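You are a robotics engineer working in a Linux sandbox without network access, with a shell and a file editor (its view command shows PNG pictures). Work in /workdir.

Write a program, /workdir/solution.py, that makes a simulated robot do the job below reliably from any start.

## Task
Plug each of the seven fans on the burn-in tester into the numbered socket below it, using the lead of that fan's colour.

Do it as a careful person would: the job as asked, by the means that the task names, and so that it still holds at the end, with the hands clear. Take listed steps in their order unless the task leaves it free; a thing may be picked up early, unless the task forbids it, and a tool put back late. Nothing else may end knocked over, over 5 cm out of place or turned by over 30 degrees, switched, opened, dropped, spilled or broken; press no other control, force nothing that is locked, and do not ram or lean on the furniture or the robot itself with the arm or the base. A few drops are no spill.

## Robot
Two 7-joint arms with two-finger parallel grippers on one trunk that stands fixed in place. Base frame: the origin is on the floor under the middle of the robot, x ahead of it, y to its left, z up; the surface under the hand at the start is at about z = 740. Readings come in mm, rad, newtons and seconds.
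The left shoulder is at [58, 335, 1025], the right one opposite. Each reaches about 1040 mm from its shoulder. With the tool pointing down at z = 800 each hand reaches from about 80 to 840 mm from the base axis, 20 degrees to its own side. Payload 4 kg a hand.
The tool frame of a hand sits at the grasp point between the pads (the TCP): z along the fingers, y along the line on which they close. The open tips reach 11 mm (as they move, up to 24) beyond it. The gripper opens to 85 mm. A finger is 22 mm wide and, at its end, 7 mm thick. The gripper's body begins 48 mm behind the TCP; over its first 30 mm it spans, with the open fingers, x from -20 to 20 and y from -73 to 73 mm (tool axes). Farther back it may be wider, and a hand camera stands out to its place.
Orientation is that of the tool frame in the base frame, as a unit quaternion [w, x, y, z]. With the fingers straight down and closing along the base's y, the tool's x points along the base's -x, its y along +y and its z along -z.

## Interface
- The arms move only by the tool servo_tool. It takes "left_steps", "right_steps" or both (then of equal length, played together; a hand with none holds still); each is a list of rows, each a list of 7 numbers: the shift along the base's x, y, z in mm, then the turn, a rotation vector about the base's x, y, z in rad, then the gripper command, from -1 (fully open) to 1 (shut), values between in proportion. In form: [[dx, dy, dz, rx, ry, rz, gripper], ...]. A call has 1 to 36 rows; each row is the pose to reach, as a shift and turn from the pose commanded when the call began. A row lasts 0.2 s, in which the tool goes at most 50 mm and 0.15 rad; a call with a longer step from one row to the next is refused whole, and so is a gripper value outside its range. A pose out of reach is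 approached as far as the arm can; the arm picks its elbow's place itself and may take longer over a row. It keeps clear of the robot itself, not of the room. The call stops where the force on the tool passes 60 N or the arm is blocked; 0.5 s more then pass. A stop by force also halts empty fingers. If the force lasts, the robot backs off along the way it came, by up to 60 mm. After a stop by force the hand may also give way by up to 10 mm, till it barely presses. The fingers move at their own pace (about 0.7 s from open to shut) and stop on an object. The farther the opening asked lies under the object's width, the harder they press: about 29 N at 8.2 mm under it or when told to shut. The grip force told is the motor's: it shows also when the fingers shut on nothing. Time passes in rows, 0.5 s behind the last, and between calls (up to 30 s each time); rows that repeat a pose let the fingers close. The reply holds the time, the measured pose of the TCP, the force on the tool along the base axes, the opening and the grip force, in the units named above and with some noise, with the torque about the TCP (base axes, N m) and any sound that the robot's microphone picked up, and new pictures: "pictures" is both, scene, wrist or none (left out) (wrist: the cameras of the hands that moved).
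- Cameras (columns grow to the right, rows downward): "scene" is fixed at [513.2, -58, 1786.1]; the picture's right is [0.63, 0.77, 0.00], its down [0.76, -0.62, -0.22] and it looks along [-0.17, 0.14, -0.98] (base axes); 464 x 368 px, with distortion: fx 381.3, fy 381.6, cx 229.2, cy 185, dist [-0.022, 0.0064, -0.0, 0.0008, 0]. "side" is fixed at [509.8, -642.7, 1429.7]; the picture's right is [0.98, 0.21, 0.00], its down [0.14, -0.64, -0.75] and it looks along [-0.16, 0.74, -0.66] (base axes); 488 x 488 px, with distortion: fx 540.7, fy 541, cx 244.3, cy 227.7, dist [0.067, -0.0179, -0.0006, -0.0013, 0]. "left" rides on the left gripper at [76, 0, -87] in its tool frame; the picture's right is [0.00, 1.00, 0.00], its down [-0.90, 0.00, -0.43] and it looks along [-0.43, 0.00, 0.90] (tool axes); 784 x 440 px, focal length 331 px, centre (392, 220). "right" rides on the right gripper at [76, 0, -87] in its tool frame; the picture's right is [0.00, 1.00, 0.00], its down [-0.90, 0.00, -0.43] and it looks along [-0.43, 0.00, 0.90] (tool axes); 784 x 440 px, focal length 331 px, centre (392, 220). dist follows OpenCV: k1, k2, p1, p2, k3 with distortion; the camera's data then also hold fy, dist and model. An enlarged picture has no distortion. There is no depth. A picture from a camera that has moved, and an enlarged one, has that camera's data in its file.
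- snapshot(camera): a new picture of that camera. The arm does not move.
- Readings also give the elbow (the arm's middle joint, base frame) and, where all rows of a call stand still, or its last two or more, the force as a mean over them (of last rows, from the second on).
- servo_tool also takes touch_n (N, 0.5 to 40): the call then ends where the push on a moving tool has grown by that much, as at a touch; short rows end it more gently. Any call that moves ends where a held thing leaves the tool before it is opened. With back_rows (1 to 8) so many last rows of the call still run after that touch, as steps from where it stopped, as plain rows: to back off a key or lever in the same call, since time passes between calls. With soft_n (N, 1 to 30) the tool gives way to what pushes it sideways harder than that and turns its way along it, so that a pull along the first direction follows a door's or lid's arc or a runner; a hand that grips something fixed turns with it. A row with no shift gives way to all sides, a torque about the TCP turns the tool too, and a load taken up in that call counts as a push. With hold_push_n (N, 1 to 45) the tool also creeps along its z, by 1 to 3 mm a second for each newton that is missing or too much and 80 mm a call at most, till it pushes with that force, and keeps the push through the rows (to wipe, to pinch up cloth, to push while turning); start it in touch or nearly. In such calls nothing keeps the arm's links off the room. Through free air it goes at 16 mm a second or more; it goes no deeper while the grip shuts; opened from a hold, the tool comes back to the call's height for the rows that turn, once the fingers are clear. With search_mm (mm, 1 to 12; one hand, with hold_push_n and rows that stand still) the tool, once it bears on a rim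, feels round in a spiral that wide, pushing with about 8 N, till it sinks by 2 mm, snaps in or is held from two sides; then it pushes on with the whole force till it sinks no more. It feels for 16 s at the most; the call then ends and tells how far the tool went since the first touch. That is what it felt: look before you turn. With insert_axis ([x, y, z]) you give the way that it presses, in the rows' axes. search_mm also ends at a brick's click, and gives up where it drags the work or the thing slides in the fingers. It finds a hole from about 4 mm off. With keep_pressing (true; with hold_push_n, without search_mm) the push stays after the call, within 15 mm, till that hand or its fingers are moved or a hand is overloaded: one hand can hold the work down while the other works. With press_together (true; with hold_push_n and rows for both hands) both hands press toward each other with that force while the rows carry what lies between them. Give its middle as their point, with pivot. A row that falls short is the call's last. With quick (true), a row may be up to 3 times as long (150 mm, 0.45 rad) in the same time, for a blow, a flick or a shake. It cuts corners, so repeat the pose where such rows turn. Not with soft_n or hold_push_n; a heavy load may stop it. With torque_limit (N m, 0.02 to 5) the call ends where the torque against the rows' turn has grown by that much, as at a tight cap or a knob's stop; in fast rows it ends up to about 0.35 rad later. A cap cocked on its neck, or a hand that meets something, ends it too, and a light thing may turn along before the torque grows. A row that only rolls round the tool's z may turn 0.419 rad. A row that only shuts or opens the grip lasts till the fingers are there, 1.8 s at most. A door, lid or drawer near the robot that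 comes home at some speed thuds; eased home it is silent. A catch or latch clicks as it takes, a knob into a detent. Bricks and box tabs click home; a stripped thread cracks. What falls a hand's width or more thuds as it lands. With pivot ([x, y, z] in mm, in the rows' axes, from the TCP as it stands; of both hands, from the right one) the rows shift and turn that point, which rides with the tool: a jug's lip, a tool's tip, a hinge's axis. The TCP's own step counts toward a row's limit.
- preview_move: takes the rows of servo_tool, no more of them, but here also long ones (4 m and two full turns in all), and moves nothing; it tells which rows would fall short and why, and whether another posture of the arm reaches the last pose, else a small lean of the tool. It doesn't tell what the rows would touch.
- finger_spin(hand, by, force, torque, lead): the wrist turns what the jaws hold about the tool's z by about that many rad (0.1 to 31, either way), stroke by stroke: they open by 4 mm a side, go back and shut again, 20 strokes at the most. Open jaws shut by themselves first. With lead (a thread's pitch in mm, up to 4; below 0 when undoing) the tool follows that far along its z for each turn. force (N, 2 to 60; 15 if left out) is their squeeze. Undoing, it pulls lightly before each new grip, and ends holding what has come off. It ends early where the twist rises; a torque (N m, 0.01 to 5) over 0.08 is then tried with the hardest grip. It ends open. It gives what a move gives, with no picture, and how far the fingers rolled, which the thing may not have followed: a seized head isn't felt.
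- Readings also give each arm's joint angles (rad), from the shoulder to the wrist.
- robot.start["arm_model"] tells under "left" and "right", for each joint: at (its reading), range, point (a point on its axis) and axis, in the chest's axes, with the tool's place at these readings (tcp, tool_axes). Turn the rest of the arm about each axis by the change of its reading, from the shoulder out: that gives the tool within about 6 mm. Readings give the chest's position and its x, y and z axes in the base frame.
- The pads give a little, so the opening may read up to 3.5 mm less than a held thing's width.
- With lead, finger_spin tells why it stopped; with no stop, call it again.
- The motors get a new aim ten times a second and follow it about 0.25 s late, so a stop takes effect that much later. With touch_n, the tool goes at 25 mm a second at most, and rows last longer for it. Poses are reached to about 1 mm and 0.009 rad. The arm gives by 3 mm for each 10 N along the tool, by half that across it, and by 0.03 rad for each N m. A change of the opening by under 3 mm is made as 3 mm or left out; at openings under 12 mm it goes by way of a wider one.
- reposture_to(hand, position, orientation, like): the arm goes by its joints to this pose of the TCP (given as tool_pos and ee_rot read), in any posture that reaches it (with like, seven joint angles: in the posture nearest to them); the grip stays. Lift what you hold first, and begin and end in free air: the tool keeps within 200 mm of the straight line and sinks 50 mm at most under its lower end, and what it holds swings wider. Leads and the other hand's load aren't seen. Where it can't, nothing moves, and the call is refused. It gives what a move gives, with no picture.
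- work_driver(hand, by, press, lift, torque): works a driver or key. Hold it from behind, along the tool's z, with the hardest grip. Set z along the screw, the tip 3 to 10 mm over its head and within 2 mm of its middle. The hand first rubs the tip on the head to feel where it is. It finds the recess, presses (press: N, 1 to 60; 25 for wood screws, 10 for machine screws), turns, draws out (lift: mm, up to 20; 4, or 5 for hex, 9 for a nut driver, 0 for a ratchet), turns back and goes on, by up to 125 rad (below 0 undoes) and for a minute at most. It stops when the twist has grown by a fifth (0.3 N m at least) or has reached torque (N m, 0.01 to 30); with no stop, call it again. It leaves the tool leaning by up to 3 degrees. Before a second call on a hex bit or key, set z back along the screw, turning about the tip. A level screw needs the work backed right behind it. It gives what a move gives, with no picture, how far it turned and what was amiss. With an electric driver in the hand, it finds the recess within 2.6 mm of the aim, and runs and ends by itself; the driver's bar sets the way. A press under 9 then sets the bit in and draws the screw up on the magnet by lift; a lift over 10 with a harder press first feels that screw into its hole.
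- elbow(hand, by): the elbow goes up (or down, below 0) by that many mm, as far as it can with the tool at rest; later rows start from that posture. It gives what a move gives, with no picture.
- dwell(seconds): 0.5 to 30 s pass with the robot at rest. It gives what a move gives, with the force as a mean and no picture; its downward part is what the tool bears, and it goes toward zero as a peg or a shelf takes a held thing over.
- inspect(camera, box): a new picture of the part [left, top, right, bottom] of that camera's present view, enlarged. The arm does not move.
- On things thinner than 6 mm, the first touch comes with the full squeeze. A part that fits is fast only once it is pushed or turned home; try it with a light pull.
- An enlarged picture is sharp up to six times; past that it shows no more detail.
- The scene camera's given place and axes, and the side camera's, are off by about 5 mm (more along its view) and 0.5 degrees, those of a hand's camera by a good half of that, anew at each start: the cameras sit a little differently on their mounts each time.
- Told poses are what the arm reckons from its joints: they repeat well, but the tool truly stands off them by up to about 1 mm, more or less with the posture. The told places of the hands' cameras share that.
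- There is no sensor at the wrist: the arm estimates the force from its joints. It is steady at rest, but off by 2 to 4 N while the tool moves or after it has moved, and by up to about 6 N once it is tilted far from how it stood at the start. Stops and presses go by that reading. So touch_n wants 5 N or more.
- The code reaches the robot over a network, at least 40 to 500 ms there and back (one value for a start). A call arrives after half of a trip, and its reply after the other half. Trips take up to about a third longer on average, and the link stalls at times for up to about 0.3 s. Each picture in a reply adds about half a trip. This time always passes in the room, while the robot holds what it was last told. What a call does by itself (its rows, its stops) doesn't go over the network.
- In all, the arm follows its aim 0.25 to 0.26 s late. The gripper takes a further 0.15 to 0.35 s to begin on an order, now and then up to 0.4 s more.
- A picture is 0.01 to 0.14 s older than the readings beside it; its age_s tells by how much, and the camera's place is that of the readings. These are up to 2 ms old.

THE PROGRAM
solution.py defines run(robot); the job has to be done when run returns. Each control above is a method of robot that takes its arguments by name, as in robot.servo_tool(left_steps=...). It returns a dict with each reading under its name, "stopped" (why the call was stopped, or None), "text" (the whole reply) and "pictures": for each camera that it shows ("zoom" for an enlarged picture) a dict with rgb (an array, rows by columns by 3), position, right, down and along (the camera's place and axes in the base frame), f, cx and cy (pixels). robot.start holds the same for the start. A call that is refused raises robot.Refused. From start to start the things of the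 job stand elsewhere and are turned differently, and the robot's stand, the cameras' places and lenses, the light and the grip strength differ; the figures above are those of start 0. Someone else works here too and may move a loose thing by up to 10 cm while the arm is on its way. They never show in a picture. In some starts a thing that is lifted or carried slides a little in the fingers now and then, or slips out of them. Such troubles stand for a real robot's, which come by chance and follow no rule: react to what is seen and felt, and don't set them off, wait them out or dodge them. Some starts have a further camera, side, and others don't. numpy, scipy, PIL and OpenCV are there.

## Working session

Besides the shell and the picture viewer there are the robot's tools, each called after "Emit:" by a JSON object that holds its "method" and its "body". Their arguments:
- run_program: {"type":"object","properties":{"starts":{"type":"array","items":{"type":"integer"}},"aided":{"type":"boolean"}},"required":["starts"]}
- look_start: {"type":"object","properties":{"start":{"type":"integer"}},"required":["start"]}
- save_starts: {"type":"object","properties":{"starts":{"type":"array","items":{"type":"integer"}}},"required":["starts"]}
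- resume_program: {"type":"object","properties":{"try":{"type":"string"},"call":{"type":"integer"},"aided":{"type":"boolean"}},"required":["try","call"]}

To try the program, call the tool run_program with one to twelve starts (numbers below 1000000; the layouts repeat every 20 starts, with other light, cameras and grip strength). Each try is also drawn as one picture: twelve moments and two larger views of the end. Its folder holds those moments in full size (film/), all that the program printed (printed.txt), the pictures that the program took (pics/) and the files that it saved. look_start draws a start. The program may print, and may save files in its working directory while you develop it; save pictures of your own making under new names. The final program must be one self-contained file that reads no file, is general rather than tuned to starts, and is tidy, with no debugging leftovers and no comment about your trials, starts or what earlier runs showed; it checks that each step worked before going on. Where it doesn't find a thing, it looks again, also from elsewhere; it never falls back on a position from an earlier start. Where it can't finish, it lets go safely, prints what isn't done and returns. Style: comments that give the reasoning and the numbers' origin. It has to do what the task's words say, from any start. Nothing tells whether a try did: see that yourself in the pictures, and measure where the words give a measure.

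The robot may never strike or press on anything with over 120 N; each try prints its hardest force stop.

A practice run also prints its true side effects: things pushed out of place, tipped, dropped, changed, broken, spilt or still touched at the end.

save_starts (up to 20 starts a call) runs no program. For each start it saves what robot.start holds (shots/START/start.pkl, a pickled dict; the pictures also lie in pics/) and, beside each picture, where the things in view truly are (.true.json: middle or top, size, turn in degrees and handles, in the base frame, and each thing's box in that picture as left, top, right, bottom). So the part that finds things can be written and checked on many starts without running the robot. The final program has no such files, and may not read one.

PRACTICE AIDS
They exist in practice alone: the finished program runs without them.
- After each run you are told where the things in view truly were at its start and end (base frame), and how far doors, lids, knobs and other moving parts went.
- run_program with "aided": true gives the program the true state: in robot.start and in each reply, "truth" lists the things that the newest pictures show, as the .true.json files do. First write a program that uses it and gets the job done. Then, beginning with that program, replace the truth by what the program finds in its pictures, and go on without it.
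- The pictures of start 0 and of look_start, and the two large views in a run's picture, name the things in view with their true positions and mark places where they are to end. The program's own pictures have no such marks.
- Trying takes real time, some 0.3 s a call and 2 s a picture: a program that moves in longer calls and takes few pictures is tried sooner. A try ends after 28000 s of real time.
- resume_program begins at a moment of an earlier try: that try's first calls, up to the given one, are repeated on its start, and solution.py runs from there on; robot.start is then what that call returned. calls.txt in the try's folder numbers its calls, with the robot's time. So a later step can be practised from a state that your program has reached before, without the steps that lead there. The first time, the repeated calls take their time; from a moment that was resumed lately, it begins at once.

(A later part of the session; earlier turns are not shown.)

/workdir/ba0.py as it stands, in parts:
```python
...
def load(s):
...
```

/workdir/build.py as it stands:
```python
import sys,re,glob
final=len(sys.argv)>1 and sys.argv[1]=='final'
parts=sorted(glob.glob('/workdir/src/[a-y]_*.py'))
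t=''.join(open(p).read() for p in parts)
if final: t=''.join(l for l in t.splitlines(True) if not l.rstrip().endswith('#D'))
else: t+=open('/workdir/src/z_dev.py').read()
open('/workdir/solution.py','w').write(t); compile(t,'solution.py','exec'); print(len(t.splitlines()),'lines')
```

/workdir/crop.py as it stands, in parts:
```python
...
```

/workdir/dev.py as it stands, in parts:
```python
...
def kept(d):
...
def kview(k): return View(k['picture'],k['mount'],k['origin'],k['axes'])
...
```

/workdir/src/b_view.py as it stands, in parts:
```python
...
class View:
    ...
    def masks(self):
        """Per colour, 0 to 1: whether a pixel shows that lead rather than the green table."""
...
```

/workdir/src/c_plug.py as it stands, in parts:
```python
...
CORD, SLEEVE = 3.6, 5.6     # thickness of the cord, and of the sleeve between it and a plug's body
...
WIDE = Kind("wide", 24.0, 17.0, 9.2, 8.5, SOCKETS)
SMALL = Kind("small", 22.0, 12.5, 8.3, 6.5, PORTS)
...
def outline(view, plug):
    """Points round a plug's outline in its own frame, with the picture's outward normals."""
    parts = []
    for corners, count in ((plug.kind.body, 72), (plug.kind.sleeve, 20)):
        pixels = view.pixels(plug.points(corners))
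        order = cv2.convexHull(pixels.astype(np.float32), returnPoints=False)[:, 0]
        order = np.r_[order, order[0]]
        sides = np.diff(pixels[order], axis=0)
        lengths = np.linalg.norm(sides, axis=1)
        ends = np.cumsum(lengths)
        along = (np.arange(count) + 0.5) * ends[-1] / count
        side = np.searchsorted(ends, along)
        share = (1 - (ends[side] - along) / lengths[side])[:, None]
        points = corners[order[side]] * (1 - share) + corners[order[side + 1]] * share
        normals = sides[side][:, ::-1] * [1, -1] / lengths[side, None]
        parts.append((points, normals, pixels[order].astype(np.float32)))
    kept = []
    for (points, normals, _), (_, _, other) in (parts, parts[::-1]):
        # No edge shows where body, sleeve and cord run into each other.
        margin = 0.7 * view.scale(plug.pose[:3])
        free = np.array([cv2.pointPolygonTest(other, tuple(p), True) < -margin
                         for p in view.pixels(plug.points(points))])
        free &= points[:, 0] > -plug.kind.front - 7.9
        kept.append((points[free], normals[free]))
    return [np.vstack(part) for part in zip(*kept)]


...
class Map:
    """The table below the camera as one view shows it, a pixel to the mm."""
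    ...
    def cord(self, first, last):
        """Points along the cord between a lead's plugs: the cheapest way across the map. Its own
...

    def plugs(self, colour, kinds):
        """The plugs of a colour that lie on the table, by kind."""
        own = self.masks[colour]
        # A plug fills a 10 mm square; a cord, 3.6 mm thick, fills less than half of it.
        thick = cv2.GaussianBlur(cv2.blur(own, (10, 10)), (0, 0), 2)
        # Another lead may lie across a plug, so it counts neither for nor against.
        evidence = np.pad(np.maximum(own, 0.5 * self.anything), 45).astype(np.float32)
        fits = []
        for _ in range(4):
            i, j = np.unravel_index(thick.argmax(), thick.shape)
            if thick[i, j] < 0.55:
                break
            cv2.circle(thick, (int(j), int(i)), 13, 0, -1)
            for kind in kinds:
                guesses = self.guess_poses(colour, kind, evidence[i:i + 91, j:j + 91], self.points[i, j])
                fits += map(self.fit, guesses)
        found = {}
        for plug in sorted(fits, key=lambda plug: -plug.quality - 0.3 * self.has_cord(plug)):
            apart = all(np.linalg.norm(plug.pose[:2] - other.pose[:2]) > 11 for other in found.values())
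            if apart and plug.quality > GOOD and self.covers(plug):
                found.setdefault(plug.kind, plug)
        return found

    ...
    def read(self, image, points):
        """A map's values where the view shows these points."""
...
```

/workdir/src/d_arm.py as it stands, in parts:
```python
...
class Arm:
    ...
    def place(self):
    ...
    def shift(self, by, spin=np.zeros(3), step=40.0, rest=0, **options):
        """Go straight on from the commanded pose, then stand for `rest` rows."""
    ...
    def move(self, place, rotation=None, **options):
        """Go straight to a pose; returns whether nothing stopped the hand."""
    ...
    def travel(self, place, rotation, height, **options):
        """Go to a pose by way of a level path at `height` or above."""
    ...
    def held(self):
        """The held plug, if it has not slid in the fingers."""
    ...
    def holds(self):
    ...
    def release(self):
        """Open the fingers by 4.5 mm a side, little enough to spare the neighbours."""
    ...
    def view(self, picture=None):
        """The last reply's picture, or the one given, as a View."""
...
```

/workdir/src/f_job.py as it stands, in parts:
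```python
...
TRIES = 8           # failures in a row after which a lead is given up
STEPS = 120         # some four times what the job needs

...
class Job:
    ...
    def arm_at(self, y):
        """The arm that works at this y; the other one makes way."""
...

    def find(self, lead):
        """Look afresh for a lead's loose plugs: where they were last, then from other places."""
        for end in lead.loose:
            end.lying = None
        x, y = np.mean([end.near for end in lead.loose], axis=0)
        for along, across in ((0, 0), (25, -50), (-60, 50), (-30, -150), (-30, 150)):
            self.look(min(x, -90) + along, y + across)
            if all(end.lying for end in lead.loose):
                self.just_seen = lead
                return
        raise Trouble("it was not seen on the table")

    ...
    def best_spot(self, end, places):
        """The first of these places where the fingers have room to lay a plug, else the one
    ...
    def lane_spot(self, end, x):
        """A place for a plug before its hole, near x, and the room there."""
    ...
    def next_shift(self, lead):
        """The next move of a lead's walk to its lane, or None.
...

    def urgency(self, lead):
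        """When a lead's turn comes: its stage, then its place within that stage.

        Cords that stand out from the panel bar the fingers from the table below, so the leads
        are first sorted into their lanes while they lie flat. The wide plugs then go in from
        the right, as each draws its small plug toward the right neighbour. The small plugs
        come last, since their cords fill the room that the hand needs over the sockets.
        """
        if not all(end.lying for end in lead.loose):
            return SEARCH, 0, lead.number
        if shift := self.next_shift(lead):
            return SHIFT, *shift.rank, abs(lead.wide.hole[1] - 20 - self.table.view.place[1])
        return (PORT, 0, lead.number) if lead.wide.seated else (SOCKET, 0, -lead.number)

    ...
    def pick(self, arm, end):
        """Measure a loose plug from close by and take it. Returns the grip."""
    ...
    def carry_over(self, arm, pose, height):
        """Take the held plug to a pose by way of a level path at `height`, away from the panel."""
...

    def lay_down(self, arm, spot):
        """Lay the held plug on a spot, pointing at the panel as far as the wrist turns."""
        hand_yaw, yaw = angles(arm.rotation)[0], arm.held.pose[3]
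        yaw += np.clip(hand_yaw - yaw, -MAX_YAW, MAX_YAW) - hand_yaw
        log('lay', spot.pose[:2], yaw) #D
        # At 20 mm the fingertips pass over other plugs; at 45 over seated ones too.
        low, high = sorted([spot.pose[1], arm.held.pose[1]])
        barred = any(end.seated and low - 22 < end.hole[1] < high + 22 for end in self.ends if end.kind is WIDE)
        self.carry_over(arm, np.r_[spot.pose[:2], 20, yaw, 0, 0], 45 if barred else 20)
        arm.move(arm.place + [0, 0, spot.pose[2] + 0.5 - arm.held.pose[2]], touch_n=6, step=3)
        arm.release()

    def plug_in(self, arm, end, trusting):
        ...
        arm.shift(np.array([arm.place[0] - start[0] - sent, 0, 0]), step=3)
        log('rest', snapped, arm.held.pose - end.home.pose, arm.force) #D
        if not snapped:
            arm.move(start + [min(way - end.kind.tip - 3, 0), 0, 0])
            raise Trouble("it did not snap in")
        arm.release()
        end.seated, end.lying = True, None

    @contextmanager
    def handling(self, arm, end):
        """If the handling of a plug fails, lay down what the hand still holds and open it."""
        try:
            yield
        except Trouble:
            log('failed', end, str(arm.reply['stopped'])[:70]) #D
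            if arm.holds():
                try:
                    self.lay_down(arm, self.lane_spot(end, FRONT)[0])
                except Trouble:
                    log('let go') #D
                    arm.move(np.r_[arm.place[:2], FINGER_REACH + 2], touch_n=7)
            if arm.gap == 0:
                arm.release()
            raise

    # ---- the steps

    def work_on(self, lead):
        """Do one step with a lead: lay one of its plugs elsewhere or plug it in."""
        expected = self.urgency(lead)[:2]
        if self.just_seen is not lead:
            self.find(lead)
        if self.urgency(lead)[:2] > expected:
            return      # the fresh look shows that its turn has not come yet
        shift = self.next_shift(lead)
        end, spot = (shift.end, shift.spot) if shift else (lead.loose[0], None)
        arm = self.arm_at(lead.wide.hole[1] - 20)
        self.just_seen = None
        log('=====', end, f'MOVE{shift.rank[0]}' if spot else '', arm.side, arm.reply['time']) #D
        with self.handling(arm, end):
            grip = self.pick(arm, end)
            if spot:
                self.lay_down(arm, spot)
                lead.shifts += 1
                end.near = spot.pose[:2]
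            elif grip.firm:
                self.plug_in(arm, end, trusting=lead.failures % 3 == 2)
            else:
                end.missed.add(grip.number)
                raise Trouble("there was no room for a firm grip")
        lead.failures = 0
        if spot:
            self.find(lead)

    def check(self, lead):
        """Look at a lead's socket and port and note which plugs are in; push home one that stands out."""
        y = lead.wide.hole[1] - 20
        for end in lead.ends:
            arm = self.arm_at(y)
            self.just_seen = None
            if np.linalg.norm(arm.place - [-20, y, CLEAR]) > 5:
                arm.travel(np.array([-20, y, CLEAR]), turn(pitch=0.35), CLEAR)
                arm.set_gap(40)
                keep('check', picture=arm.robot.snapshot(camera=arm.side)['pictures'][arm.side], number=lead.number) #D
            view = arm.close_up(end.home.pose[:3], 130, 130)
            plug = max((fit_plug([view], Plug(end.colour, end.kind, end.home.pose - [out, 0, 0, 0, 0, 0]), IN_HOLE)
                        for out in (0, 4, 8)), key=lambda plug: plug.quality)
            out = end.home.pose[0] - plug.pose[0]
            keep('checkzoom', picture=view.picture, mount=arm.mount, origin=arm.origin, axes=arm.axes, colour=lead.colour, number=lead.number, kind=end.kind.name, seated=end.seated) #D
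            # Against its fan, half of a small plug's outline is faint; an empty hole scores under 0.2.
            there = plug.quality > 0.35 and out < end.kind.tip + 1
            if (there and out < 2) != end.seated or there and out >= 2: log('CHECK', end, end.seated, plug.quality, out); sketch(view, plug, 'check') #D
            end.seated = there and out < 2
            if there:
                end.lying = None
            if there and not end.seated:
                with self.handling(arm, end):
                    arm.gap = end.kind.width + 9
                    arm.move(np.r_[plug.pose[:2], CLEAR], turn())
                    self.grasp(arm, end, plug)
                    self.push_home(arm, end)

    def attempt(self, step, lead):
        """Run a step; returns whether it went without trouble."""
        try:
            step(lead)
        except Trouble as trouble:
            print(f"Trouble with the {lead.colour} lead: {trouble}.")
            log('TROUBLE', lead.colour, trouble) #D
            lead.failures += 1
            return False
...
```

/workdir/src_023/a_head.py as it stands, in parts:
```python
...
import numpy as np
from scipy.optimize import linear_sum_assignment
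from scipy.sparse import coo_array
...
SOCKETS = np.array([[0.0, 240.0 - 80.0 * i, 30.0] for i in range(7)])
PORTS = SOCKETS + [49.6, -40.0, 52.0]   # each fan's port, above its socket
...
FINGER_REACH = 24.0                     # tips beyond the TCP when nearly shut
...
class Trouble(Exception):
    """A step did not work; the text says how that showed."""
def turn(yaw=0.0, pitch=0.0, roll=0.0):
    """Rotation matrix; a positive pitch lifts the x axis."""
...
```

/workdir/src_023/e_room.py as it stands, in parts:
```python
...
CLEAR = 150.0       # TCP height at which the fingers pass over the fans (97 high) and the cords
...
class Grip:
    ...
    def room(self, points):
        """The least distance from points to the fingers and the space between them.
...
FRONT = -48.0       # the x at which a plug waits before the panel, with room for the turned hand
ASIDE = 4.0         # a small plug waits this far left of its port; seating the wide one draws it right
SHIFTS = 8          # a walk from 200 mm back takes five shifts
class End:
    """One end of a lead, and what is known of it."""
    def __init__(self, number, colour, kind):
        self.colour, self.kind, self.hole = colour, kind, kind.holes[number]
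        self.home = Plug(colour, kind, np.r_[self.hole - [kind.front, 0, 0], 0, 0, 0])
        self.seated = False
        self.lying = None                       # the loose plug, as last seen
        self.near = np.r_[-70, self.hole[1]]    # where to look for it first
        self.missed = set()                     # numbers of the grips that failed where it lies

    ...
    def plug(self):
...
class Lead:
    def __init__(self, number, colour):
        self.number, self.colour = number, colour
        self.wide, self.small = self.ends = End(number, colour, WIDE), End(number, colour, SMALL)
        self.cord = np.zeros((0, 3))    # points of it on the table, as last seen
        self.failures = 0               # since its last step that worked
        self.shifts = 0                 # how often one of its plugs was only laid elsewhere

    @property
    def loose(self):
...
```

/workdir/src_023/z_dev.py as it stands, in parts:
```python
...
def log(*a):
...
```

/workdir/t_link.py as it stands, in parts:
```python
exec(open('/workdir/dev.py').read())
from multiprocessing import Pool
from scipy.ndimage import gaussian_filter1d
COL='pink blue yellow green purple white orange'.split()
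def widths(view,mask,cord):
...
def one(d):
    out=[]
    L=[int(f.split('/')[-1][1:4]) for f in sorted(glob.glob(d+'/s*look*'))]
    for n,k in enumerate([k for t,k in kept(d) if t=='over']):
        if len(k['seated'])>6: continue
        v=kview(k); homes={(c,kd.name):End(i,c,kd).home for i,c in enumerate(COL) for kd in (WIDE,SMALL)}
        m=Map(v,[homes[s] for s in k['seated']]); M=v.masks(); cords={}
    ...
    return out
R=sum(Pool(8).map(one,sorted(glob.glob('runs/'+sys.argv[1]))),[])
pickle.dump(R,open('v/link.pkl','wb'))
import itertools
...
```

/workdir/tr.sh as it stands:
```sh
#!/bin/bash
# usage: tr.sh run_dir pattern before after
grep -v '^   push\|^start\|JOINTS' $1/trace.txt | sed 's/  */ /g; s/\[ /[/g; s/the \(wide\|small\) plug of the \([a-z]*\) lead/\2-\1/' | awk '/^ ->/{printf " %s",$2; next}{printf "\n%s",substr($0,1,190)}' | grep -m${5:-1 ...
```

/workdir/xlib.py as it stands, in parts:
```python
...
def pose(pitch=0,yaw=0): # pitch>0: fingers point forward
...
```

View /workdir/v/a.png

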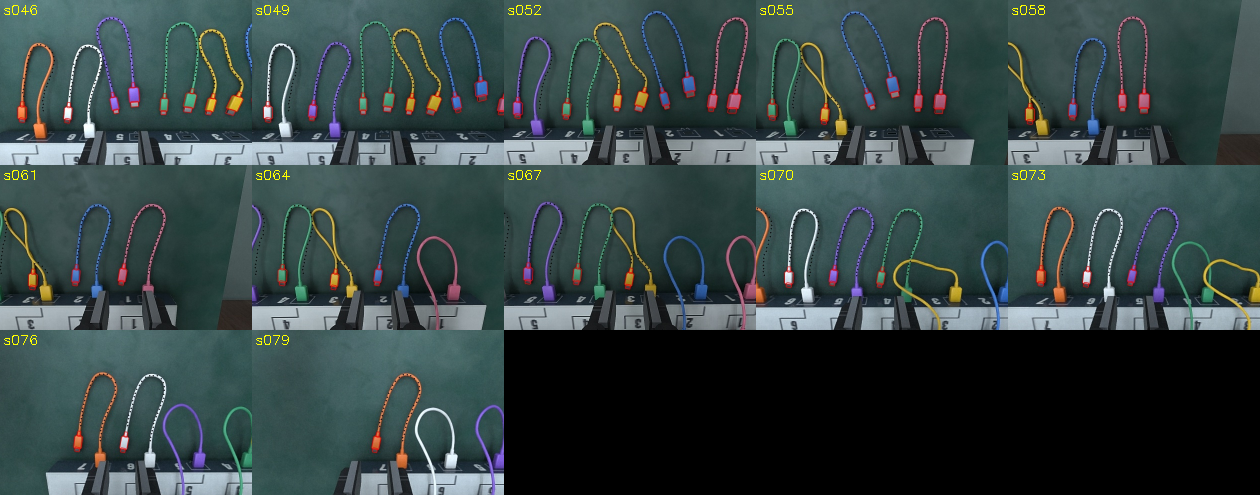

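```bash
cd /workdir && python - <<'E'
def sub(p,a,b):
    t=open(p).read(); assert t.count(a)==1,(p,a,t.count(a)); open(p,'w').write(t.replace(a,b))
sub('src/a_head.py','from scipy.optimize import','from scipy.ndimage import gaussian_filter1d\nfrom scipy.optimize import')
sub('src/c_plug.py','''    def plugs(self, colour, kinds):''','''    def underpasses(self, first, last, colour):
        """The points of a lead's cord at which the lead of this colour lies across its whole width."""
        way = gaussian_filter1d(np.repeat(self.cord(first, last), 4, axis=0), 8, axis=0, mode="nearest")
        across = np.cross(np.gradient(way, axis=0), [0, 0, 1])
        across /= np.linalg.norm(across, axis=1, keepdims=True) + 1e-9
        cuts = way[:, None] + np.arange(-5, 6)[:, None] * across[:, None]
        own, other = (self.read(self.masks[name], cuts).sum(1) for name in (first.colour, colour))
        return way[(own < CORD / 3) & (other > CORD / 2)]

    def plugs(self, colour, kinds):''')
sub('src/e_room.py','''ASIDE = 4.0 ''','''BACK = FRONT - 34   # the x of a second row, a plug's length behind
ASIDE = 4.0 ''')
sub('src/e_room.py','''        self.colour, self.kind, self.hole = colour, kind, kind.holes[number]
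''','''        self.number, self.colour, self.kind, self.hole = number, colour, kind, kind.holes[number]
''')
sub('src/e_room.py','''        self.number, self.colour = number, colour
''','''        self.number, self.colour = number, colour
        self.middle = (SOCKETS[number, 1] + PORTS[number, 1]) / 2    # the y of its lane
''')
sub('src/e_room.py','''        self.shifts = 0                 # how often one of its plugs was only laid elsewhere
''','''        self.shifts = 0                 # how often one of its plugs was only laid elsewhere
        self.unlinks = 0                # how often it was to be freed from its left neighbour
''')
p='src/f_job.py'
sub(p,'''    def find(self, lead):
        """Look afresh for a lead's loose plugs: where they were last, then from other places."""
        for end in lead.loose:
            end.lying = None
        x, y = np.mean([end.near for end in lead.loose], axis=0)
''','''    def find(self, *leads):
        """Look afresh for the leads' loose plugs: where they were last, then from other places."""
        ends = [end for lead in leads for end in lead.loose]
        for end in ends:
            end.lying = None
        x, y = np.mean([end.near for end in ends], axis=0)
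''')
sub(p,'''            if all(end.lying for end in lead.loose):
                self.just_seen = lead
''','''            if all(end.lying for end in ends):
                self.just_seen = leads[0]
''')
sub(p,"abs(lead.wide.hole[1] - 20 - self.table.view.place[1])","abs(lead.middle - self.table.view.place[1])")
sub(p,'''    def urgency(self, lead):''','''    def link(self, lead):
        """Whether a lead and its left neighbour are hooked together like the links of a chain: each
        lies on the other somewhere. Returns them, first the one that is on top nearer to the plugs."""
        pair = self.leads[max(lead.number - 1, 0):lead.number + 1]
        if len(pair) < 2 or not all(one.flat for one in pair):
            return None
        covered = {one: self.table.underpasses(one.wide.plug, one.small.plug, other.colour)[:, 0]
                   for one, other in (pair, pair[::-1])}
        log('link', *[(one.colour, covered[one].round()) for one in pair]) #D
        if not all(map(len, covered.values())):
            return None
        return sorted(pair, key=lambda one: covered[one].max())

    def urgency(self, lead):''')
sub(p,'''    def lay_down(self, arm, spot):
        """Lay the held plug on a spot, pointing at the panel as far as the wrist turns."""''','''    def lay_down(self, arm, spot, high=False):
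        """Lay the held plug on a spot, pointing at the panel as far as the wrist turns."""''')
sub(p,'''        # At 20 mm the fingertips pass over other plugs; at 45 over seated ones too.
        low, high = sorted([spot.pose[1], arm.held.pose[1]])
        barred = any(end.seated and low - 22 < end.hole[1] < high + 22 for end in self.ends if end.kind is WIDE)
        self.carry_over(arm, np.r_[spot.pose[:2], 20, yaw, 0, 0], 45 if barred else 20)
''','''        # At 20 mm the fingertips pass over other plugs; at 45 the cord does, and they clear seated ones.
        right, left = sorted([spot.pose[1], arm.held.pose[1]])
        high |= any(lead.wide.seated and right - 22 < lead.wide.hole[1] < left + 22 for lead in self.leads)
        self.carry_over(arm, np.r_[spot.pose[:2], 20, yaw, 0, 0], 45 if high else 20)
''')
t=open(p).read()
a=t.index('    @contextmanager'); b=t.index('    def check(self, lead):')
t=t[:a]+'''    @contextmanager
    def hand_for(self, end):
        """The arm that handles a plug. If that fails, it lays down what it still holds and opens."""
        arm = self.arm_at(self.leads[end.number].middle)
        self.just_seen = None
        try:
            yield arm
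        except Trouble:
            log('failed', end, str(arm.reply['stopped'])[:70]) #D
            if arm.holds():
                try:
                    self.lay_down(arm, self.lane_spot(end, FRONT)[0])
                except Trouble:
                    log('let go') #D
                    arm.move(np.r_[arm.place[:2], FINGER_REACH + 2], touch_n=7)
            if arm.gap == 0:
                arm.release()
            raise

    # ---- the steps

    def move_plug(self, end, spot, high=False):
        with self.hand_for(end) as arm:
            log('=====', end, 'MOVE', arm.side, arm.reply['time']) #D
            self.pick(arm, end)
            self.lay_down(arm, spot, high)
        end.near = spot.pose[:2]

    def seat_plug(self, end, trusting):
        with self.hand_for(end) as arm:
            log('=====', end, arm.side, arm.reply['time']) #D
            grip = self.pick(arm, end)
            if not grip.firm:
                end.missed.add(grip.number)
                raise Trouble("there was no room for a firm grip")
            self.plug_in(arm, end, trusting)

    def unlink(self, top, bottom):
        """Undo the link between two leads: their inner plugs leapfrog, which takes one crossing
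        out each time. The plugs lie in two rows, so that the fingers have room."""
        side = np.sign(top.number - bottom.number)      # from the top lead to the other
        (upper, _), (outer, lower) = top.ends[::side], bottom.ends[::side]
        # Each plug goes so far past another plug or, if none is named, past its own hole.
        for end, x, past, by in ((outer, FRONT, None, 14), (upper, FRONT, None, -4), (lower, BACK, upper, 22),
                                 (upper, FRONT, lower, 28), (lower, BACK, upper, 17), (upper, FRONT, None, 0)):
            self.find(top, bottom)
            y = (past.lying.pose if past else end.hole)[1] + side * by
            spot, _ = self.best_spot(end, product((x, x + 4, x - 4), y + side * np.array([0, 3, -3])))
            if np.linalg.norm(spot.pose[:2] - end.lying.pose[:2]) > 7:
                self.move_plug(end, spot, high=True)
        top.shifts = bottom.shifts = 0
        self.find(top, bottom)

    def work_on(self, lead):
        """Do one step with a lead: lay one of its plugs elsewhere, free its cord or plug it in."""
        expected = self.urgency(lead)[:2]
        if self.just_seen is not lead:
            self.find(lead)
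        if self.urgency(lead)[:2] > expected:
            return      # the fresh look shows that its turn has not come yet
        if shift := self.next_shift(lead):
            self.move_plug(shift.end, shift.spot)
            lead.shifts += 1
            lead.failures = 0
            self.find(lead)
        elif lead.unlinks < UNLINKS and (pair := self.link(lead)):
            # Left as it is, the first arch would hoist the other lead and leave its plug dangling.
            log('UNLINK', pair[0].colour, pair[1].colour) #D
            lead.unlinks += 1
            self.unlink(*pair)
        else:
            self.seat_plug(lead.loose[0], trusting=lead.failures % 3 == 2)
            lead.failures = 0

'''+t[b:]
open(p,'w').write(t)
sub(p,'''        y = lead.wide.hole[1] - 20
        for end in lead.ends:
            arm = self.arm_at(y)
            self.just_seen = None
            if np.linalg.norm(arm.place - [-20, y, CLEAR]) > 5:
                arm.travel(np.array([-20, y, CLEAR]), turn(pitch=0.35), CLEAR)
''','''        post = np.array([-20, lead.middle, CLEAR])
        for end in lead.ends:
            arm = self.arm_at(lead.middle)
            self.just_seen = None
            if np.linalg.norm(arm.place - post) > 5:
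                arm.travel(post, turn(pitch=0.35), CLEAR)
''')
sub(p,"with self.handling(arm, end):\n                    arm.gap","with self.hand_for(end):\n                    arm.gap")
sub(p,'''STEPS = 120 ''','''UNLINKS = 3         # each round undoes one twist of two cords
STEPS = 120 ''')
E
python build.py
cat > t_link2.py <<'E'
exec(open('/workdir/dev.py').read())
from multiprocessing import Pool
COL='pink blue yellow green purple white orange'.split()
R=pickle.load(open('v/link.pkl','rb'))
def one(d):
    out=[]
    L=[int(f.split('/')[-1][1:4]) for f in sorted(glob.glob('runs/'+d+'/s*look*'))]
    K=[k for t,k in kept('runs/'+d) if t=='over']
    for r in R:
        if r[0]!=d: continue
        k=K[L.index(r[1])]; v=kview(k); homes={(c,kd.name):End(i,c,kd).home for i,c in enumerate(COL) for kd in (WIDE,SMALL)}
        m=Map(v,[homes[s] for s in k['seated']]); a,b=r[2:4]
        f={c:m.plugs(c,[WIDE,SMALL]) for c in (a,b)}
        u=[m.underpasses(f[c][WIDE],f[c][SMALL],o)[:,0] for c,o in ((a,b),(b,a))]
        ok=[(len(x)>0)==(w<1.3) for x,w in zip(u,r[4:6])]
        if not all(ok) or all(map(len,u)): out.append((r[:6],ok,[(len(x),int(x.max()) if len(x) else None) for x in u]))
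    return out
for o in Pool(8).map(one,sorted({r[0] for r in R})):
    for x in o: print(*x)
E
python t_link2.py | sed 's/np.float32//g'
```

```text
1322 lines
('022_start6', 25, 'purple', 'green', (0.0), (0.0)) [np.False_, np.False_] [(0, None), (0, None)]
('022_start6', 26, 'purple', 'green', (0.0), (0.0)) [np.False_, np.True_] [(0, None), (2, -159)]
('024_start30', 20, 'white', 'purple', (0.0), (0.0)) [np.True_, np.True_] [(8, -212), (11, -168)]
('024_start30', 24, 'white', 'purple', (0.0), (0.0)) [np.True_, np.True_] [(7, -179), (25, -140)]
('024_start30', 25, 'white', 'purple', (0.0), (0.0)) [np.True_, np.True_] [(8, -179), (18, -143)]
('024_start30', 27, 'white', 'purple', (0.0), (0.0)) [np.True_, np.True_] [(6, -179), (16, -146)]
('024_start30', 29, 'white', 'purple', (0.0), (0.0)) [np.True_, np.True_] [(13, -157), (32, -115)]
('024_start30', 31, 'white', 'purple', (0.0), (0.0)) [np.True_, np.True_] [(9, -162), (24, -120)]
('024_start30', 32, 'white', 'purple', (0.0), (0.0)) [np.True_, np.True_] [(7, -161), (32, -115)]
('024_start30', 34, 'white', 'purple', (0.0), (0.0)) [np.True_, np.True_] [(6, -161), (30, -123)]
('024_start30', 36, 'white', 'purple', (0.0), (0.0)) [np.True_, np.True_] [(6, -158), (24, -117)]
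('024_start30', 50, 'white', 'purple', (0.0), (0.0)) [np.True_, np.True_] [(6, -158), (24, -117)]
('024_start35', 2, 'green', 'yellow', (0.0), (0.0)) [np.True_, np.True_] [(11, -175), (9, -154)]
('024_start35', 12, 'green', 'yellow', (0.0), (0.0)) [np.True_, np.True_] [(12, -177), (12, -155)]
('024_start35', 14, 'green', 'yellow', (0.0), (0.0)) [np.True_, np.True_] [(10, -173), (8, -141)]
('024_start35', 15, 'green', 'yellow', (0.0), (0.0)) [np.True_, np.True_] [(9, -171), (7, -139)]
('024_start35', 17, 'green', 'yellow', (0.0), (0.0)) [np.True_, np.True_] [(10, -165), (7, -137)]
('024_start35', 35, 'green', 'yellow', (0.0), (0.0)) [np.True_, np.True_] [(10, -165), (7, -136)]
```

Emit:
{"method": "run_program", "body": {"starts": [30,35]}}

```text
start 30: the program ran to its end; ended at 1484 s after 834 calls; force stops 0; side effects: none; picture: runs/025_start30/film.png
truly, at the start (base frame, mm): test lead middle [408.0, 381.0, 742.0]; wide plug middle [483.0, 403.0, 744.0], turned -89.0 degrees; small plug middle [484.0, 363.0, 744.0], turned -89.0 degrees; test lead middle [454.0, 258.0, 742.0]; wide plug middle [519.0, 304.0, 744.0], turned -70.0 degrees; small plug middle [532.0, 267.0, 744.0], turned -70.0 degrees; test lead middle [410.0, 192.0, 742.0]; wide plug middle [481.0, 227.0, 744.0], turned -79.0 degrees; small plug middle [488.0, 187.0, 744.0], turned -79.0 degrees; test lead middle [422.0, 115.0, 742.0]; wide plug middle [495.0, 145.0, 744.0], turned -83.0 degrees; small plug middle [500.0, 105.0, 744.0], turned -83.0 degrees; test lead middle [397.0, 42.0, 744.0]; wide plug middle [473.0, 70.0, 744.0], turned -85.0 degrees; small plug middle [474.0, 30.0, 744.0], turned -84.0 degrees; test lead middle [395.0, -5.0, 743.0]
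truly, at the end (base frame, mm): test lead middle [530.0, 352.0, 798.0]; wide plug middle [574.0, 390.0, 770.0], turned -90.0 degrees; small plug middle [624.0, 350.0, 822.0], turned -90.0 degrees; test lead middle [530.0, 272.0, 798.0]; wide plug middle [574.0, 310.0, 770.0], turned -90.0 degrees; small plug middle [624.0, 270.0, 822.0], turned -90.0 degrees; test lead middle [529.0, 192.0, 798.0]; wide plug middle [574.0, 230.0, 770.0], turned -90.0 degrees; small plug middle [624.0, 190.0, 822.0], turned -90.0 degrees; test lead middle [530.0, 112.0, 797.0]; wide plug middle [574.0, 150.0, 770.0], turned -90.0 degrees; small plug middle [624.0, 110.0, 822.0], turned -90.0 degrees; test lead middle [461.0, 46.0, 745.0]; wide plug middle [541.0, 79.0, 744.0], turned -83.0 degrees; small plug middle [532.0, 11.0, 745.0], turned -96.0 degrees; test lead middle [460.0, -3.0, 743.0]
Trouble with the white lead: the fingers met something on their way down.
Trouble with the purple lead: the fingers shut to 0.0 mm.
Trouble with the purple lead: the fingers met something on their way down.
Trouble with the purple lead: the fingers met something on their way down.
Trouble with the purple lead: the fingers met something on their way down.
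Trouble with the white lead: the fingers met something on their way down.
Trouble with the white lead: the fingers met something on their way down.
Trouble with the white lead: the fingers met something on their way down.
Trouble with the white lead: the fingers met something on their way down.
Trouble with the white lead: the fingers shut to 0.0 mm.
Trouble with the white lead: the right hand did not get to [ -55. -159.  150.].
Trouble with the purple lead: the fingers met something on their way down.
Trouble with the purple lead: the fingers met something on their way down.
Trouble with the purple lead: the fingers met something on their way down.
Trouble with the purple lead: the fingers met something on their way down.
Trouble with the white lead: the fingers met something on their way down.
Trouble with the white lead: the fingers met something on their way down.
Trouble with the white lead: the fingers met something on their way down.
Not plugged in: the wide plug of the purple lead; the small plug of the purple lead; the wide plug of the white lead; the small plug of the white lead.

start 35: the program ran to its end; ended at 1555 s after 943 calls; force stops 1, the hardest at 60 N; side effects: none; picture: runs/025_start35/film.png
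truly, at the start (base frame, mm): test lead middle [431.0, 300.0, 742.0]; wide plug middle [508.0, 281.0, 744.0], turned -119.0 degrees; small plug middle [488.0, 246.0, 744.0], turned -119.0 degrees; test lead middle [399.0, 156.0, 742.0]; wide plug middle [478.0, 164.0, 744.0], turned -99.0 degrees; small plug middle [471.0, 124.0, 744.0], turned -99.0 degrees; test lead middle [390.0, 33.0, 744.0]; wide plug middle [454.0, 82.0, 744.0], turned -66.0 degrees; small plug middle [466.0, 45.0, 744.0], turned -68.0 degrees; test lead middle [393.0, -19.0, 744.0]; wide plug middle [468.0, 0.0, 745.0], turned -90.0 degrees; small plug middle [470.0, -39.0, 744.0], turned -91.0 degrees; test lead middle [419.0, -82.0, 742.0]; wide plug middle [498.0, -86.0, 744.0], turned -107.0 degrees; small plug middle [486.0, -124.0, 744.0], turned -107.0 degrees; test lead middle [389.0, -190.0, 742.0]
truly, at the end (base frame, mm): test lead middle [480.0, 202.0, 798.0]; wide plug middle [524.0, 240.0, 770.0], turned -90.0 degrees; small plug middle [574.0, 200.0, 822.0], turned -90.0 degrees; test lead middle [480.0, 122.0, 797.0]; wide plug middle [524.0, 160.0, 770.0], turned -90.0 degrees; small plug middle [574.0, 120.0, 822.0], turned -90.0 degrees; test lead middle [478.0, 46.0, 795.0]; wide plug middle [524.0, 80.0, 770.0], turned -90.0 degrees; small plug middle [574.0, 40.0, 822.0], turned -90.0 degrees; test lead middle [428.0, 36.0, 777.0]; wide plug middle [479.0, -2.0, 749.0], turned 70.0 degrees; small plug middle [453.0, -26.0, 747.0], turned 12.0 degrees; test lead middle [479.0, -117.0, 797.0]; wide plug middle [524.0, -80.0, 770.0], turned -90.0 degrees; small plug middle [574.0, -120.0, 822.0], turned -90.0 degrees; test lead middle [480.0, -198.0, 798.0]
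Trouble with the green lead: the fingers shut to 0.0 mm.
Trouble with the yellow lead: the fingers met something on their way down.
Trouble with the yellow lead: the fingers met something on their way down.
Trouble with the yellow lead: the fingers met something on their way down.
Trouble with the yellow lead: the fingers met something on their way down.
Trouble with the green lead: the fingers shut to 0.0 mm.
Trouble with the green lead: the right hand did not get to [-58.   6. 150.].
Trouble with the green lead: the fingers shut to 0.0 mm.
Trouble with the green lead: the fingers met something on their way down.
Trouble with the green lead: the fingers met something on their way down.
Trouble with the green lead: the fingers met something on their way down.
Trouble with the green lead: the fingers shut to 0.0 mm.
Trouble with the green lead: the fingers shut to 0.0 mm.
Trouble with the green lead: the fingers shut to 0.0 mm.
Trouble with the green lead: the fingers shut to 0.0 mm.
Trouble with the green lead: the fingers met something on their way down.
Trouble with the green lead: the fingers met something on their way down.
Trouble with the yellow lead: the fingers met something on their way down.
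Trouble with the yellow lead: there was no room for a firm grip.
Trouble with the yellow lead: there was no room for a firm grip.
Trouble with the yellow lead: there was no room for a firm grip.
Not plugged in: the wide plug of the green lead; the small plug of the green lead.
```

```bash
cd /workdir && ./tr.sh runs/025_start30 UNLINK 2 44 | cut -c1-170 | sed 's/\(pi\|bl\|or\|ye\|gr\)[WS]([^)]*) *//g'; ./tr.sh runs/025_start35 UNLINK 2 44 | cut -c1-170| sed 's/\(pi\|bl\|or\|pu\|wh\)[WS]([^)]*) *//g'
```

```text
link ('purple', array([-118., -119., -119., -120., -120., -121., -121., -122., -122., -123., -123., -124., -124., -125., -125., -126., -126., -127., -127., -128., -128., 
 -132.])) ('white', array([-160., -160., -159., -159., -158., -158.]))
UNLINK white purple
look right -90 -138.82 puW(-51,-2,10,q1.00) puS(-45,1,14,q1.00) whW(-46,1,-12,q0.99) whS(-48,4,-5,q1.00) s049
===== purple-wide MOVE left 472.8
hover 1.0 [-51.44 -82.11 4.97 0.18 0.03 0. ]  s050
grip 0 [-2. -0. 20.6] [0.18 -0. 0. ] 26.0 True 10.32 15.97
shut 16.8 [0.34 0.56 0.58] [-1.3 0.7 -1.2]
lay [-44. -69.] 0.0
look right -90 -135.75 puW(-44,10,2,q1.00) puS(-38,1,7,q1.00) whW(-45,3,-20,q1.00) whS(-50,6,-16,q1.00) s051
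look right -90 -135.21 puW(-44,10,2,q0.99) puS(-38,1,7,q1.00) whW(-45,3,-20,q1.00) whS(-50,6,-16,q0.95) s052
===== purple-small MOVE left 541.3
hover 1.0 [-38.18 -119.39 4.45 0.14 0.02 0. ]  s053
grip 0 [-3. -0. 21.08] [0.14 -0. 0. ] 21.5 True 4.47 15.04
shut 12.5 [0.49 -0.66 0.31] [-2.2 -0.49 1.1 ]
lay [-82. -134.52] 0.0
look right -90 -138.9 puW(-69,1,10,q0.99) puS(-83,-15,-5,q0.89) whW(-76,8,-9,q0.87) whS(-77,14,-13,q0.91) s054
===== white-wide MOVE right 584.3
hover 0.86 [-75.73 -151.07 5.03 -0.16 0.03 -0. ]  s055
grip 2 [-5. 0. 20.49] [-0.16 -0. -0. ] 26.0 True -11.51 11.54
touched [0.03 1.03 9.32] [2.6 1.6 -0.5]
failed white-wide stopped in row 5 (right hand): the force on the tool changed by as muc
TROUBLE white the fingers met something on their way down
look left -90 -107.03 puW(-69,0,10,q1.00) puS(-80,-18,-7,q0.99) whW(-76,6,-10,q0.79) whS(-77,14,-13,q0.91) s056
===== purple-small MOVE left 612.1
hover 0.84 [-80.73 -136.68 10.95 -0.13 -0.12 -0.06] [0.84 0.8 0.8 0.74 0.41 0.03 0.02] s057
grip 11 [-15.88 -0.11 20.96] [-0.13 -0. -0.06] 17.5 False -0.3 5.54
shut 0.0 [-0.14 -0.38 -0.13] [-2.1 -0.69 -0.6 ]
failed purple-small None
TROUBLE purple the fingers shut to 0.0 mm
look right -90 -170.2 puW(-69,1,10,q0.95) puS(-79,-22,-6,q0.99) whW(-76,1,-16,q0.84) whS(-77,14,-12,q0.89) s058
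===== white-small MOVE right 640.8
hover 0.87 [-77. -185.35 4.56 -0.21 0.03 0.01]  s059
grip 11 [-15.99 -0. 21.09] [-0.21 -0. 0.01] 17.5 False 1.27 2.69
shut 12.5 [0.26 1.11 1.1 ] [0.5 0.4 3.2]
lay [-48. -196.] 0.0
look right -90 -177.56 puW(-69,0,12,q0.99) puS(-66,-21,0,q1.00) whW(-62,-2,-19,q0.99) whS(-50,4,-8,q1.00) s060
look right -90 -110.31 puW(-69,0,12,q1.00) puS(-66,-21,1,q1.00) whW(-62,-2,-17,q0.97) whS(-50,4,-8,q0.86) s061
===== purple-small MOVE left 636.8
hover 1.0 [-65.93 -140.67 4.39 0.01 -0.05 0. ]  s062
grip 11 [-15.98 0. 21.18] [0.01 -0. 0. ] 17.5 False -3.73 -0.88
touched [0.01 -0. 7.07] [-3.2 -0.19 1.7 ]
failed purple-small stopped in row 5 (left hand): the force on the tool changed by as much
TROUBLE purple the fingers met something on their way down
look right -90 -110.4 puW(-69,0,12,q1.00) puS(-65,-21,2,q1.00) whW(-61,-2,-17,q0.97) whS(-50,4,-9,q0.90) s063
===== purple-small MOVE left 693.5
hover 1.0 [-65.59 -140.78 4.45 0.03 -0.04 0.01]  s064
look right -90 -16.33 yeW(-80,3,15,q1.00) yeS(-49,4,9,q1.00) grW(-63,3,-12,q1.00) grS(-49,4,-3,q1.00) s037
link ('yellow', array([-137., -137., -138., -138., -139., -139., -140., -140.])) ('green', array([-171., -170., -170., -169., -169., -168., -168., -167., -167.]))
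UNLINK green yellow
look right -90 23.47 yeW(-80,4,15,q1.00) yeS(-50,4,8,q1.00) grW(-63,3,-12,q1.00) grS(-49,4,-4,q1.00) s038
===== yellow-wide MOVE left 168.2
hover 1.0 [-80.83 83.05 4.76 0.26 0.02 0. ]  s039
grip 0 [-2. -0. 20.75] [0.26 -0. 0. ] 26.0 True 15.16 17.26
shut 16.8 [0.07 0.11 0.62] [0.1 1.5 3.5]
lay [-48. 94.] 0.0
look right -90 26.13 yeW(-47,13,7,q0.99) yeS(-40,5,11,q1.00) grW(-61,5,-22,q1.00) grS(-57,7,-16,q1.00) s040
===== green-wide MOVE right 421.3
hover 1.0 [-61.53 5.26 4.71 -0.38 -0.01 0. ]  s041
grip 0 [-2. 0. 20.87] [-0.38 -0. 0. ] 26.0 True 7.08 7.13
shut 17.2 [-0.01 -0.14 0.85] [-0.1 0.7 1.8]
lay [-48. -1.] 0.0
look right -90 25.97 yeW(-47,12,13,q1.00) yeS(-40,5,11,q1.00) grW(-45,0,-15,q1.00) grS(-58,7,-13,q1.00) s042
===== yellow-small MOVE left 417.2
hover 1.0 [-40.84 44.64 4.38 0.19 0.02 0. ]  s043
grip 0 [-3. -0. 21.2] [0.19 -0. 0. ] 21.5 True 11.61 13.73
shut 12.4 [0.5 -0.32 0.35] [1.2 2.9 1.5]
lay [-82. 22.32] 0.0
look right -90 20.36 yeW(-67,6,14,q1.00) yeS(-81,-18,-1,q1.00) grW(-69,4,-13,q1.00) grS(-74,12,-15,q1.00) s044
===== green-wide MOVE right 480.5
hover 1.0 [-69.07 3.78 4.7 -0.23 -0.01 0. ]  s045
grip 11 [-17. 0. 20.83] [-0.23 -0. 0. ] 22.0 False -6.81 1.81
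shut 0.0 [-0.72 1.24 6.01] [-0.9 0.8 -1. ]
failed green-wide stopped in row 1 (right hand): the force on the tool passed its limit 
TROUBLE green the fingers shut to 0.0 mm
look right -90 -12.1 yeW(-67,6,13,q1.00) yeS(-79,-11,5,q1.00) grW(-67,9,-14,q1.00) grS(-74,12,-15,q1.00) s046
===== green-small MOVE right 505.9
hover 1.0 [-73.49 -27.61 4.18 -0.25 0.01 -0. ]  s047
grip 0 [-3. 0. 21.34] [-0.25 -0. -0. ] 21.5 True 9.86 14.28
shut 12.4 [0.33 -0.21 0.01] [-0.6 1.2 0.8]
lay [-48. -36.] 0.0
look right -90 -13.65 yeW(-67,6,13,q1.00) yeS(-73,-11,11,q1.00) grW(-59,8,-14,q1.00) grS(-49,5,-6,q1.00) s048
look left -90 57.25 yeW(-68,5,13,q1.00) yeS(-73,-12,10,q1.00) grW(-60,7,-13,q1.00) grS(-50,4,-8,q0.96) s049
===== yellow-small MOVE left 533.9
hover 1.0 [-73.03 28.2 4.34 0.18 0.01 0.01]  s050
grip 11 [-16. -0. 21.25] [0.18 -0. 0.01] 17.5 False -2.97 -0.88
touched [-0.3 -0.45 4.23] [-0.7 2.1 3. ]
failed yellow-small stopped in row 5 (left hand): the force on the tool changed by as much
TROUBLE yellow the fingers met something on their way down
look left -90 56.67 yeW(-68,6,14,q1.00) yeS(-73,-12,11,q1.00) grW(-60,7,-12,q1.00) grS(-51,4,-9,q0.97) s051
===== yellow-small MOVE left 551.7
hover 1.0 [-72.86 28.24 4.38 0.19 0.01 0.01]  s052
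grip 5 [-9. -0. 21.21] [0.19 -0. 0.01] 17.5 True -3.22 -0.31
touched [0.33 -0.4 8.13] [0.2 2.6 2.3]
```

```bash
cd /workdir && python crop.py runs/025_start30 -135 95 1.5 49 51 54 58 61; cp v/a.png v/b.png;  python crop.py runs/025_start35 25 95 1.5 38 40 42 44 48; python -c "
import cv2,numpy as np
cv2.imwrite('/workdir/v/a.png',np.vstack([cv2.imread('/workdir/v/b.png'),cv2.imread('/workdir/v/a.png')]))"
```

```text
(no output)
```

View /workdir/v/a.png

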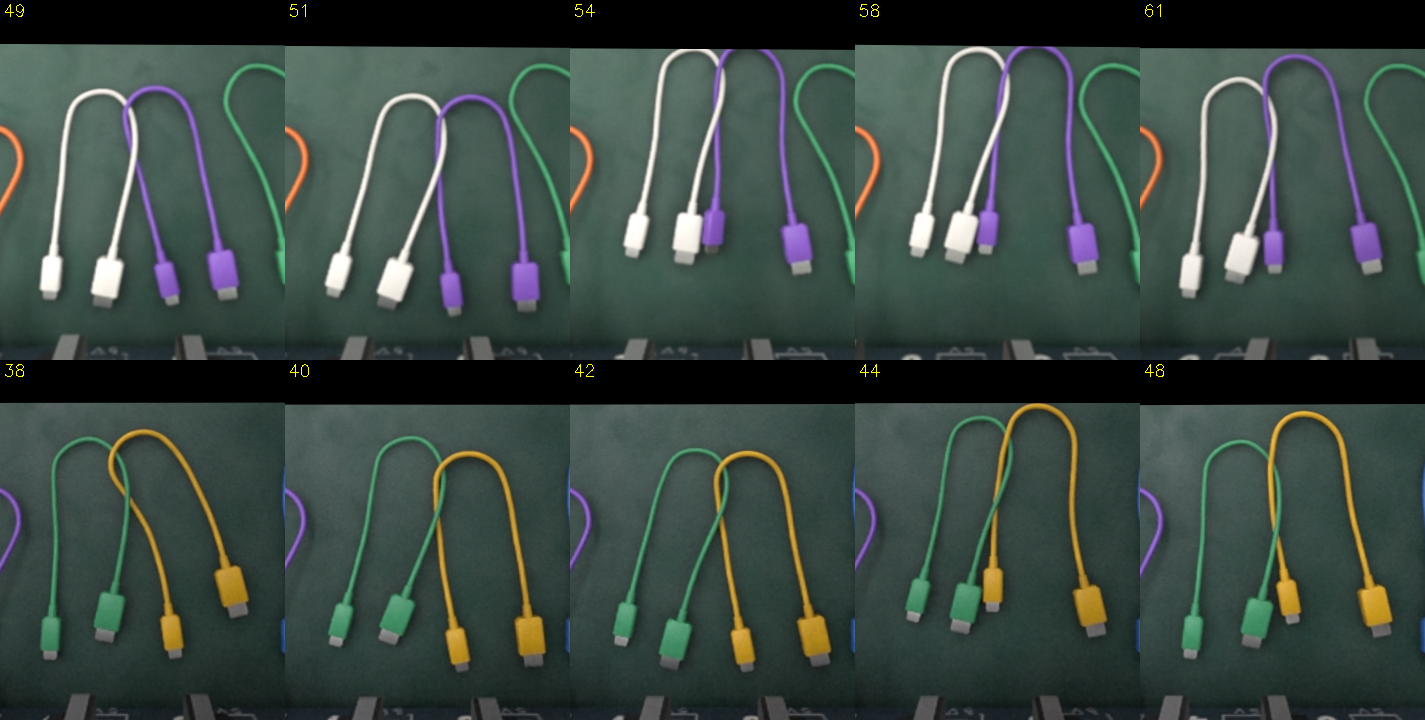

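```bash
cd /workdir && cat > t_follow.py <<'E'
import re,glob,numpy as np
rows=[]
for d in glob.glob('runs/02[1-4]_*'):
    L=open(d+'/trace.txt').read().splitlines(); last={}; pend=None
    for l in L:
        if l.startswith('look'):
            now={m[0]:np.array(list(map(float,m[1:4]))) for m in re.findall(r'(\w\w[WS])\((-?\d+),(-?\d+),(-?\d+),',l)}
            for k in now:
                if k[2]=='S': now[k][1]-=40
            if pend and 'lay' in pend:
                k=pend['k']; o=k[:2]+'SW'[k[2]=='S']
                if k in now and o in now and k in pend['b'] and o in pend['b']:
                    rows.append((k[2],pend['b'][k],pend['b'][o],pend['lay'],now[k],now[o]))
                pend=None
            last.update(now)
        elif l.startswith('=====') :
            m=re.match(r'===== the (\w+) plug of the (\w\w)',l); pend={'k':m[2]+m[1][0].upper(),'b':dict(last)} if 'MOVE' in l else None
        elif l.startswith('lay') and pend: pend['lay']=list(map(float,re.findall(r'-?\d+\.?\d*',l)[:2]))
        elif l.startswith('TROUBLE'): pend=None
print(len(rows))
T=[]
for k,b,ob,lay,a,oa in rows:
    s=1 if k=='W' else -1
    n=round((a[1]-lay[1])/80); ly=lay[1]+80*n if False else lay[1]+80*n
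    T.append((s*(ly-ob[1]), s*(a[1]-oa[1]), s*(oa[1]-ob[1]), s*(ly-a[1]), lay[0]-ob[0], oa[0]-ob[0], lay[0]-b[0]))
T=np.array(T)
print('asked spacing | n, got spacing (min med max), partner follows (med max), moved springs back (med max)')
for lo,hi in ((-50,10),(10,20),(20,30),(30,40),(40,50),(50,60),(60,70),(70,80),(80,100),(100,130),(130,200)):
    t=T[(T[:,0]>=lo)&(T[:,0]<hi)]
    if len(t): print(lo,hi,len(t),np.percentile(t[:,1],[0,50,100]),np.percentile(t[:,2],[0,50,100]),np.percentile(t[:,3],[0,50,100]).round())
print('lead in x | partner follows in x')
for lo,hi in ((-99,-40),(-40,-20),(-20,0),(0,20),(20,35),(35,60)):
    t=T[(T[:,4]>=lo)&(T[:,4]<hi)]
    if len(t): print(lo,hi,len(t),np.percentile(t[:,5],[0,50,100]))
E
python t_follow.py
```

```text
301
asked spacing | n, got spacing (min med max), partner follows (med max), moved springs back (med max)
20 30 9 [29. 30. 36.] [-2. -1.  0.] [-7. -1.  1.]
30 40 179 [27. 36. 46.] [-13.   0.   4.] [-4.  0.  7.]
40 50 41 [36. 46. 55.] [-8.  0.  4.] [-4.  0.  2.]
50 60 25 [47. 53. 61.] [-2.  0.  4.] [-2.  0.  2.]
60 70 8 [59. 64. 70.] [-1.   0.5  1. ] [-2.  0.  1.]
70 80 9 [67. 73. 76.] [0. 3. 6.] [-2. -1.  2.]
80 100 22 [76.  87.5 96. ] [0. 3. 8.] [-1. -0.  1.]
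100 130 8 [ 96. 106. 118.] [-1.  3.  5.] [-1.  0.  2.]
lead in x | partner follows in x
-99 -40 2 [-12.  -11.5 -11. ]
-40 -20 2 [-1.  -0.5  0. ]
-20 0 74 [-21.   0.   4.]
0 20 98 [-2.  0.  6.]
20 35 39 [-1.  0.  9.]
35 60 86 [-1.   3.5 25. ]
```

```bash
cd /workdir && python - <<'E'
def sub(p,a,b):
    t=open(p).read(); assert t.count(a)==1,(p,a,t.count(a)); open(p,'w').write(t.replace(a,b))
sub('src/e_room.py','''BACK = FRONT - 34   # the x of a second row, a plug's length behind
''','')
p='src/f_job.py'
t=open(p).read()
a=t.index('    def unlink(self'); b=t.index('    def work_on(self')
t=t[:a]+'''    def unlink(self, top, bottom):
        """Undo the link between two leads. Their inner plugs leapfrog; each leap takes one crossing out.

        The plugs go only sideways, since a push from the front would shove both leads along.
        They use three slots; 30 mm from slot to slot leave room for a finger.
        """
        side = np.sign(top.number - bottom.number)      # from the top lead to the other
        (upper, behind), (ahead, lower) = top.ends[::side], bottom.ends[::side]
        self.find(top, bottom)
        for end, slot, leaps in ((behind, -1.3, False), (ahead, 3, False), (upper, 0, False), (lower, 1, False),
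                                 (upper, 2, True), (lower, 0, False), (upper, 1, False),
                                 (lower, 2, True), (upper, 0, False)):
            x, y = np.clip(end.lying.pose[0], FRONT, FRONT + 8), upper.hole[1] + 30 * slot * side
            spot, _ = self.best_spot(end, [(x, y + by) for by in (0, 2, -2, 4, -4)])
            if abs(spot.pose[1] - end.lying.pose[1]) > 4:
                self.move_plug(end, spot, high=leaps)
                self.find(top, bottom)
        top.shifts = bottom.shifts = 0

'''+t[b:]
open(p,'w').write(t)
E
python build.py; grep -n "^[0-9 ]*3[0-9][0-9] " runs/025_start30/calls.txt | head -0; head -3 runs/025_start30/calls.txt
```

```text
1324 lines
1 1.9 s servo_tool
2 4.1 s servo_tool
3 16.7 s reposture_to
```

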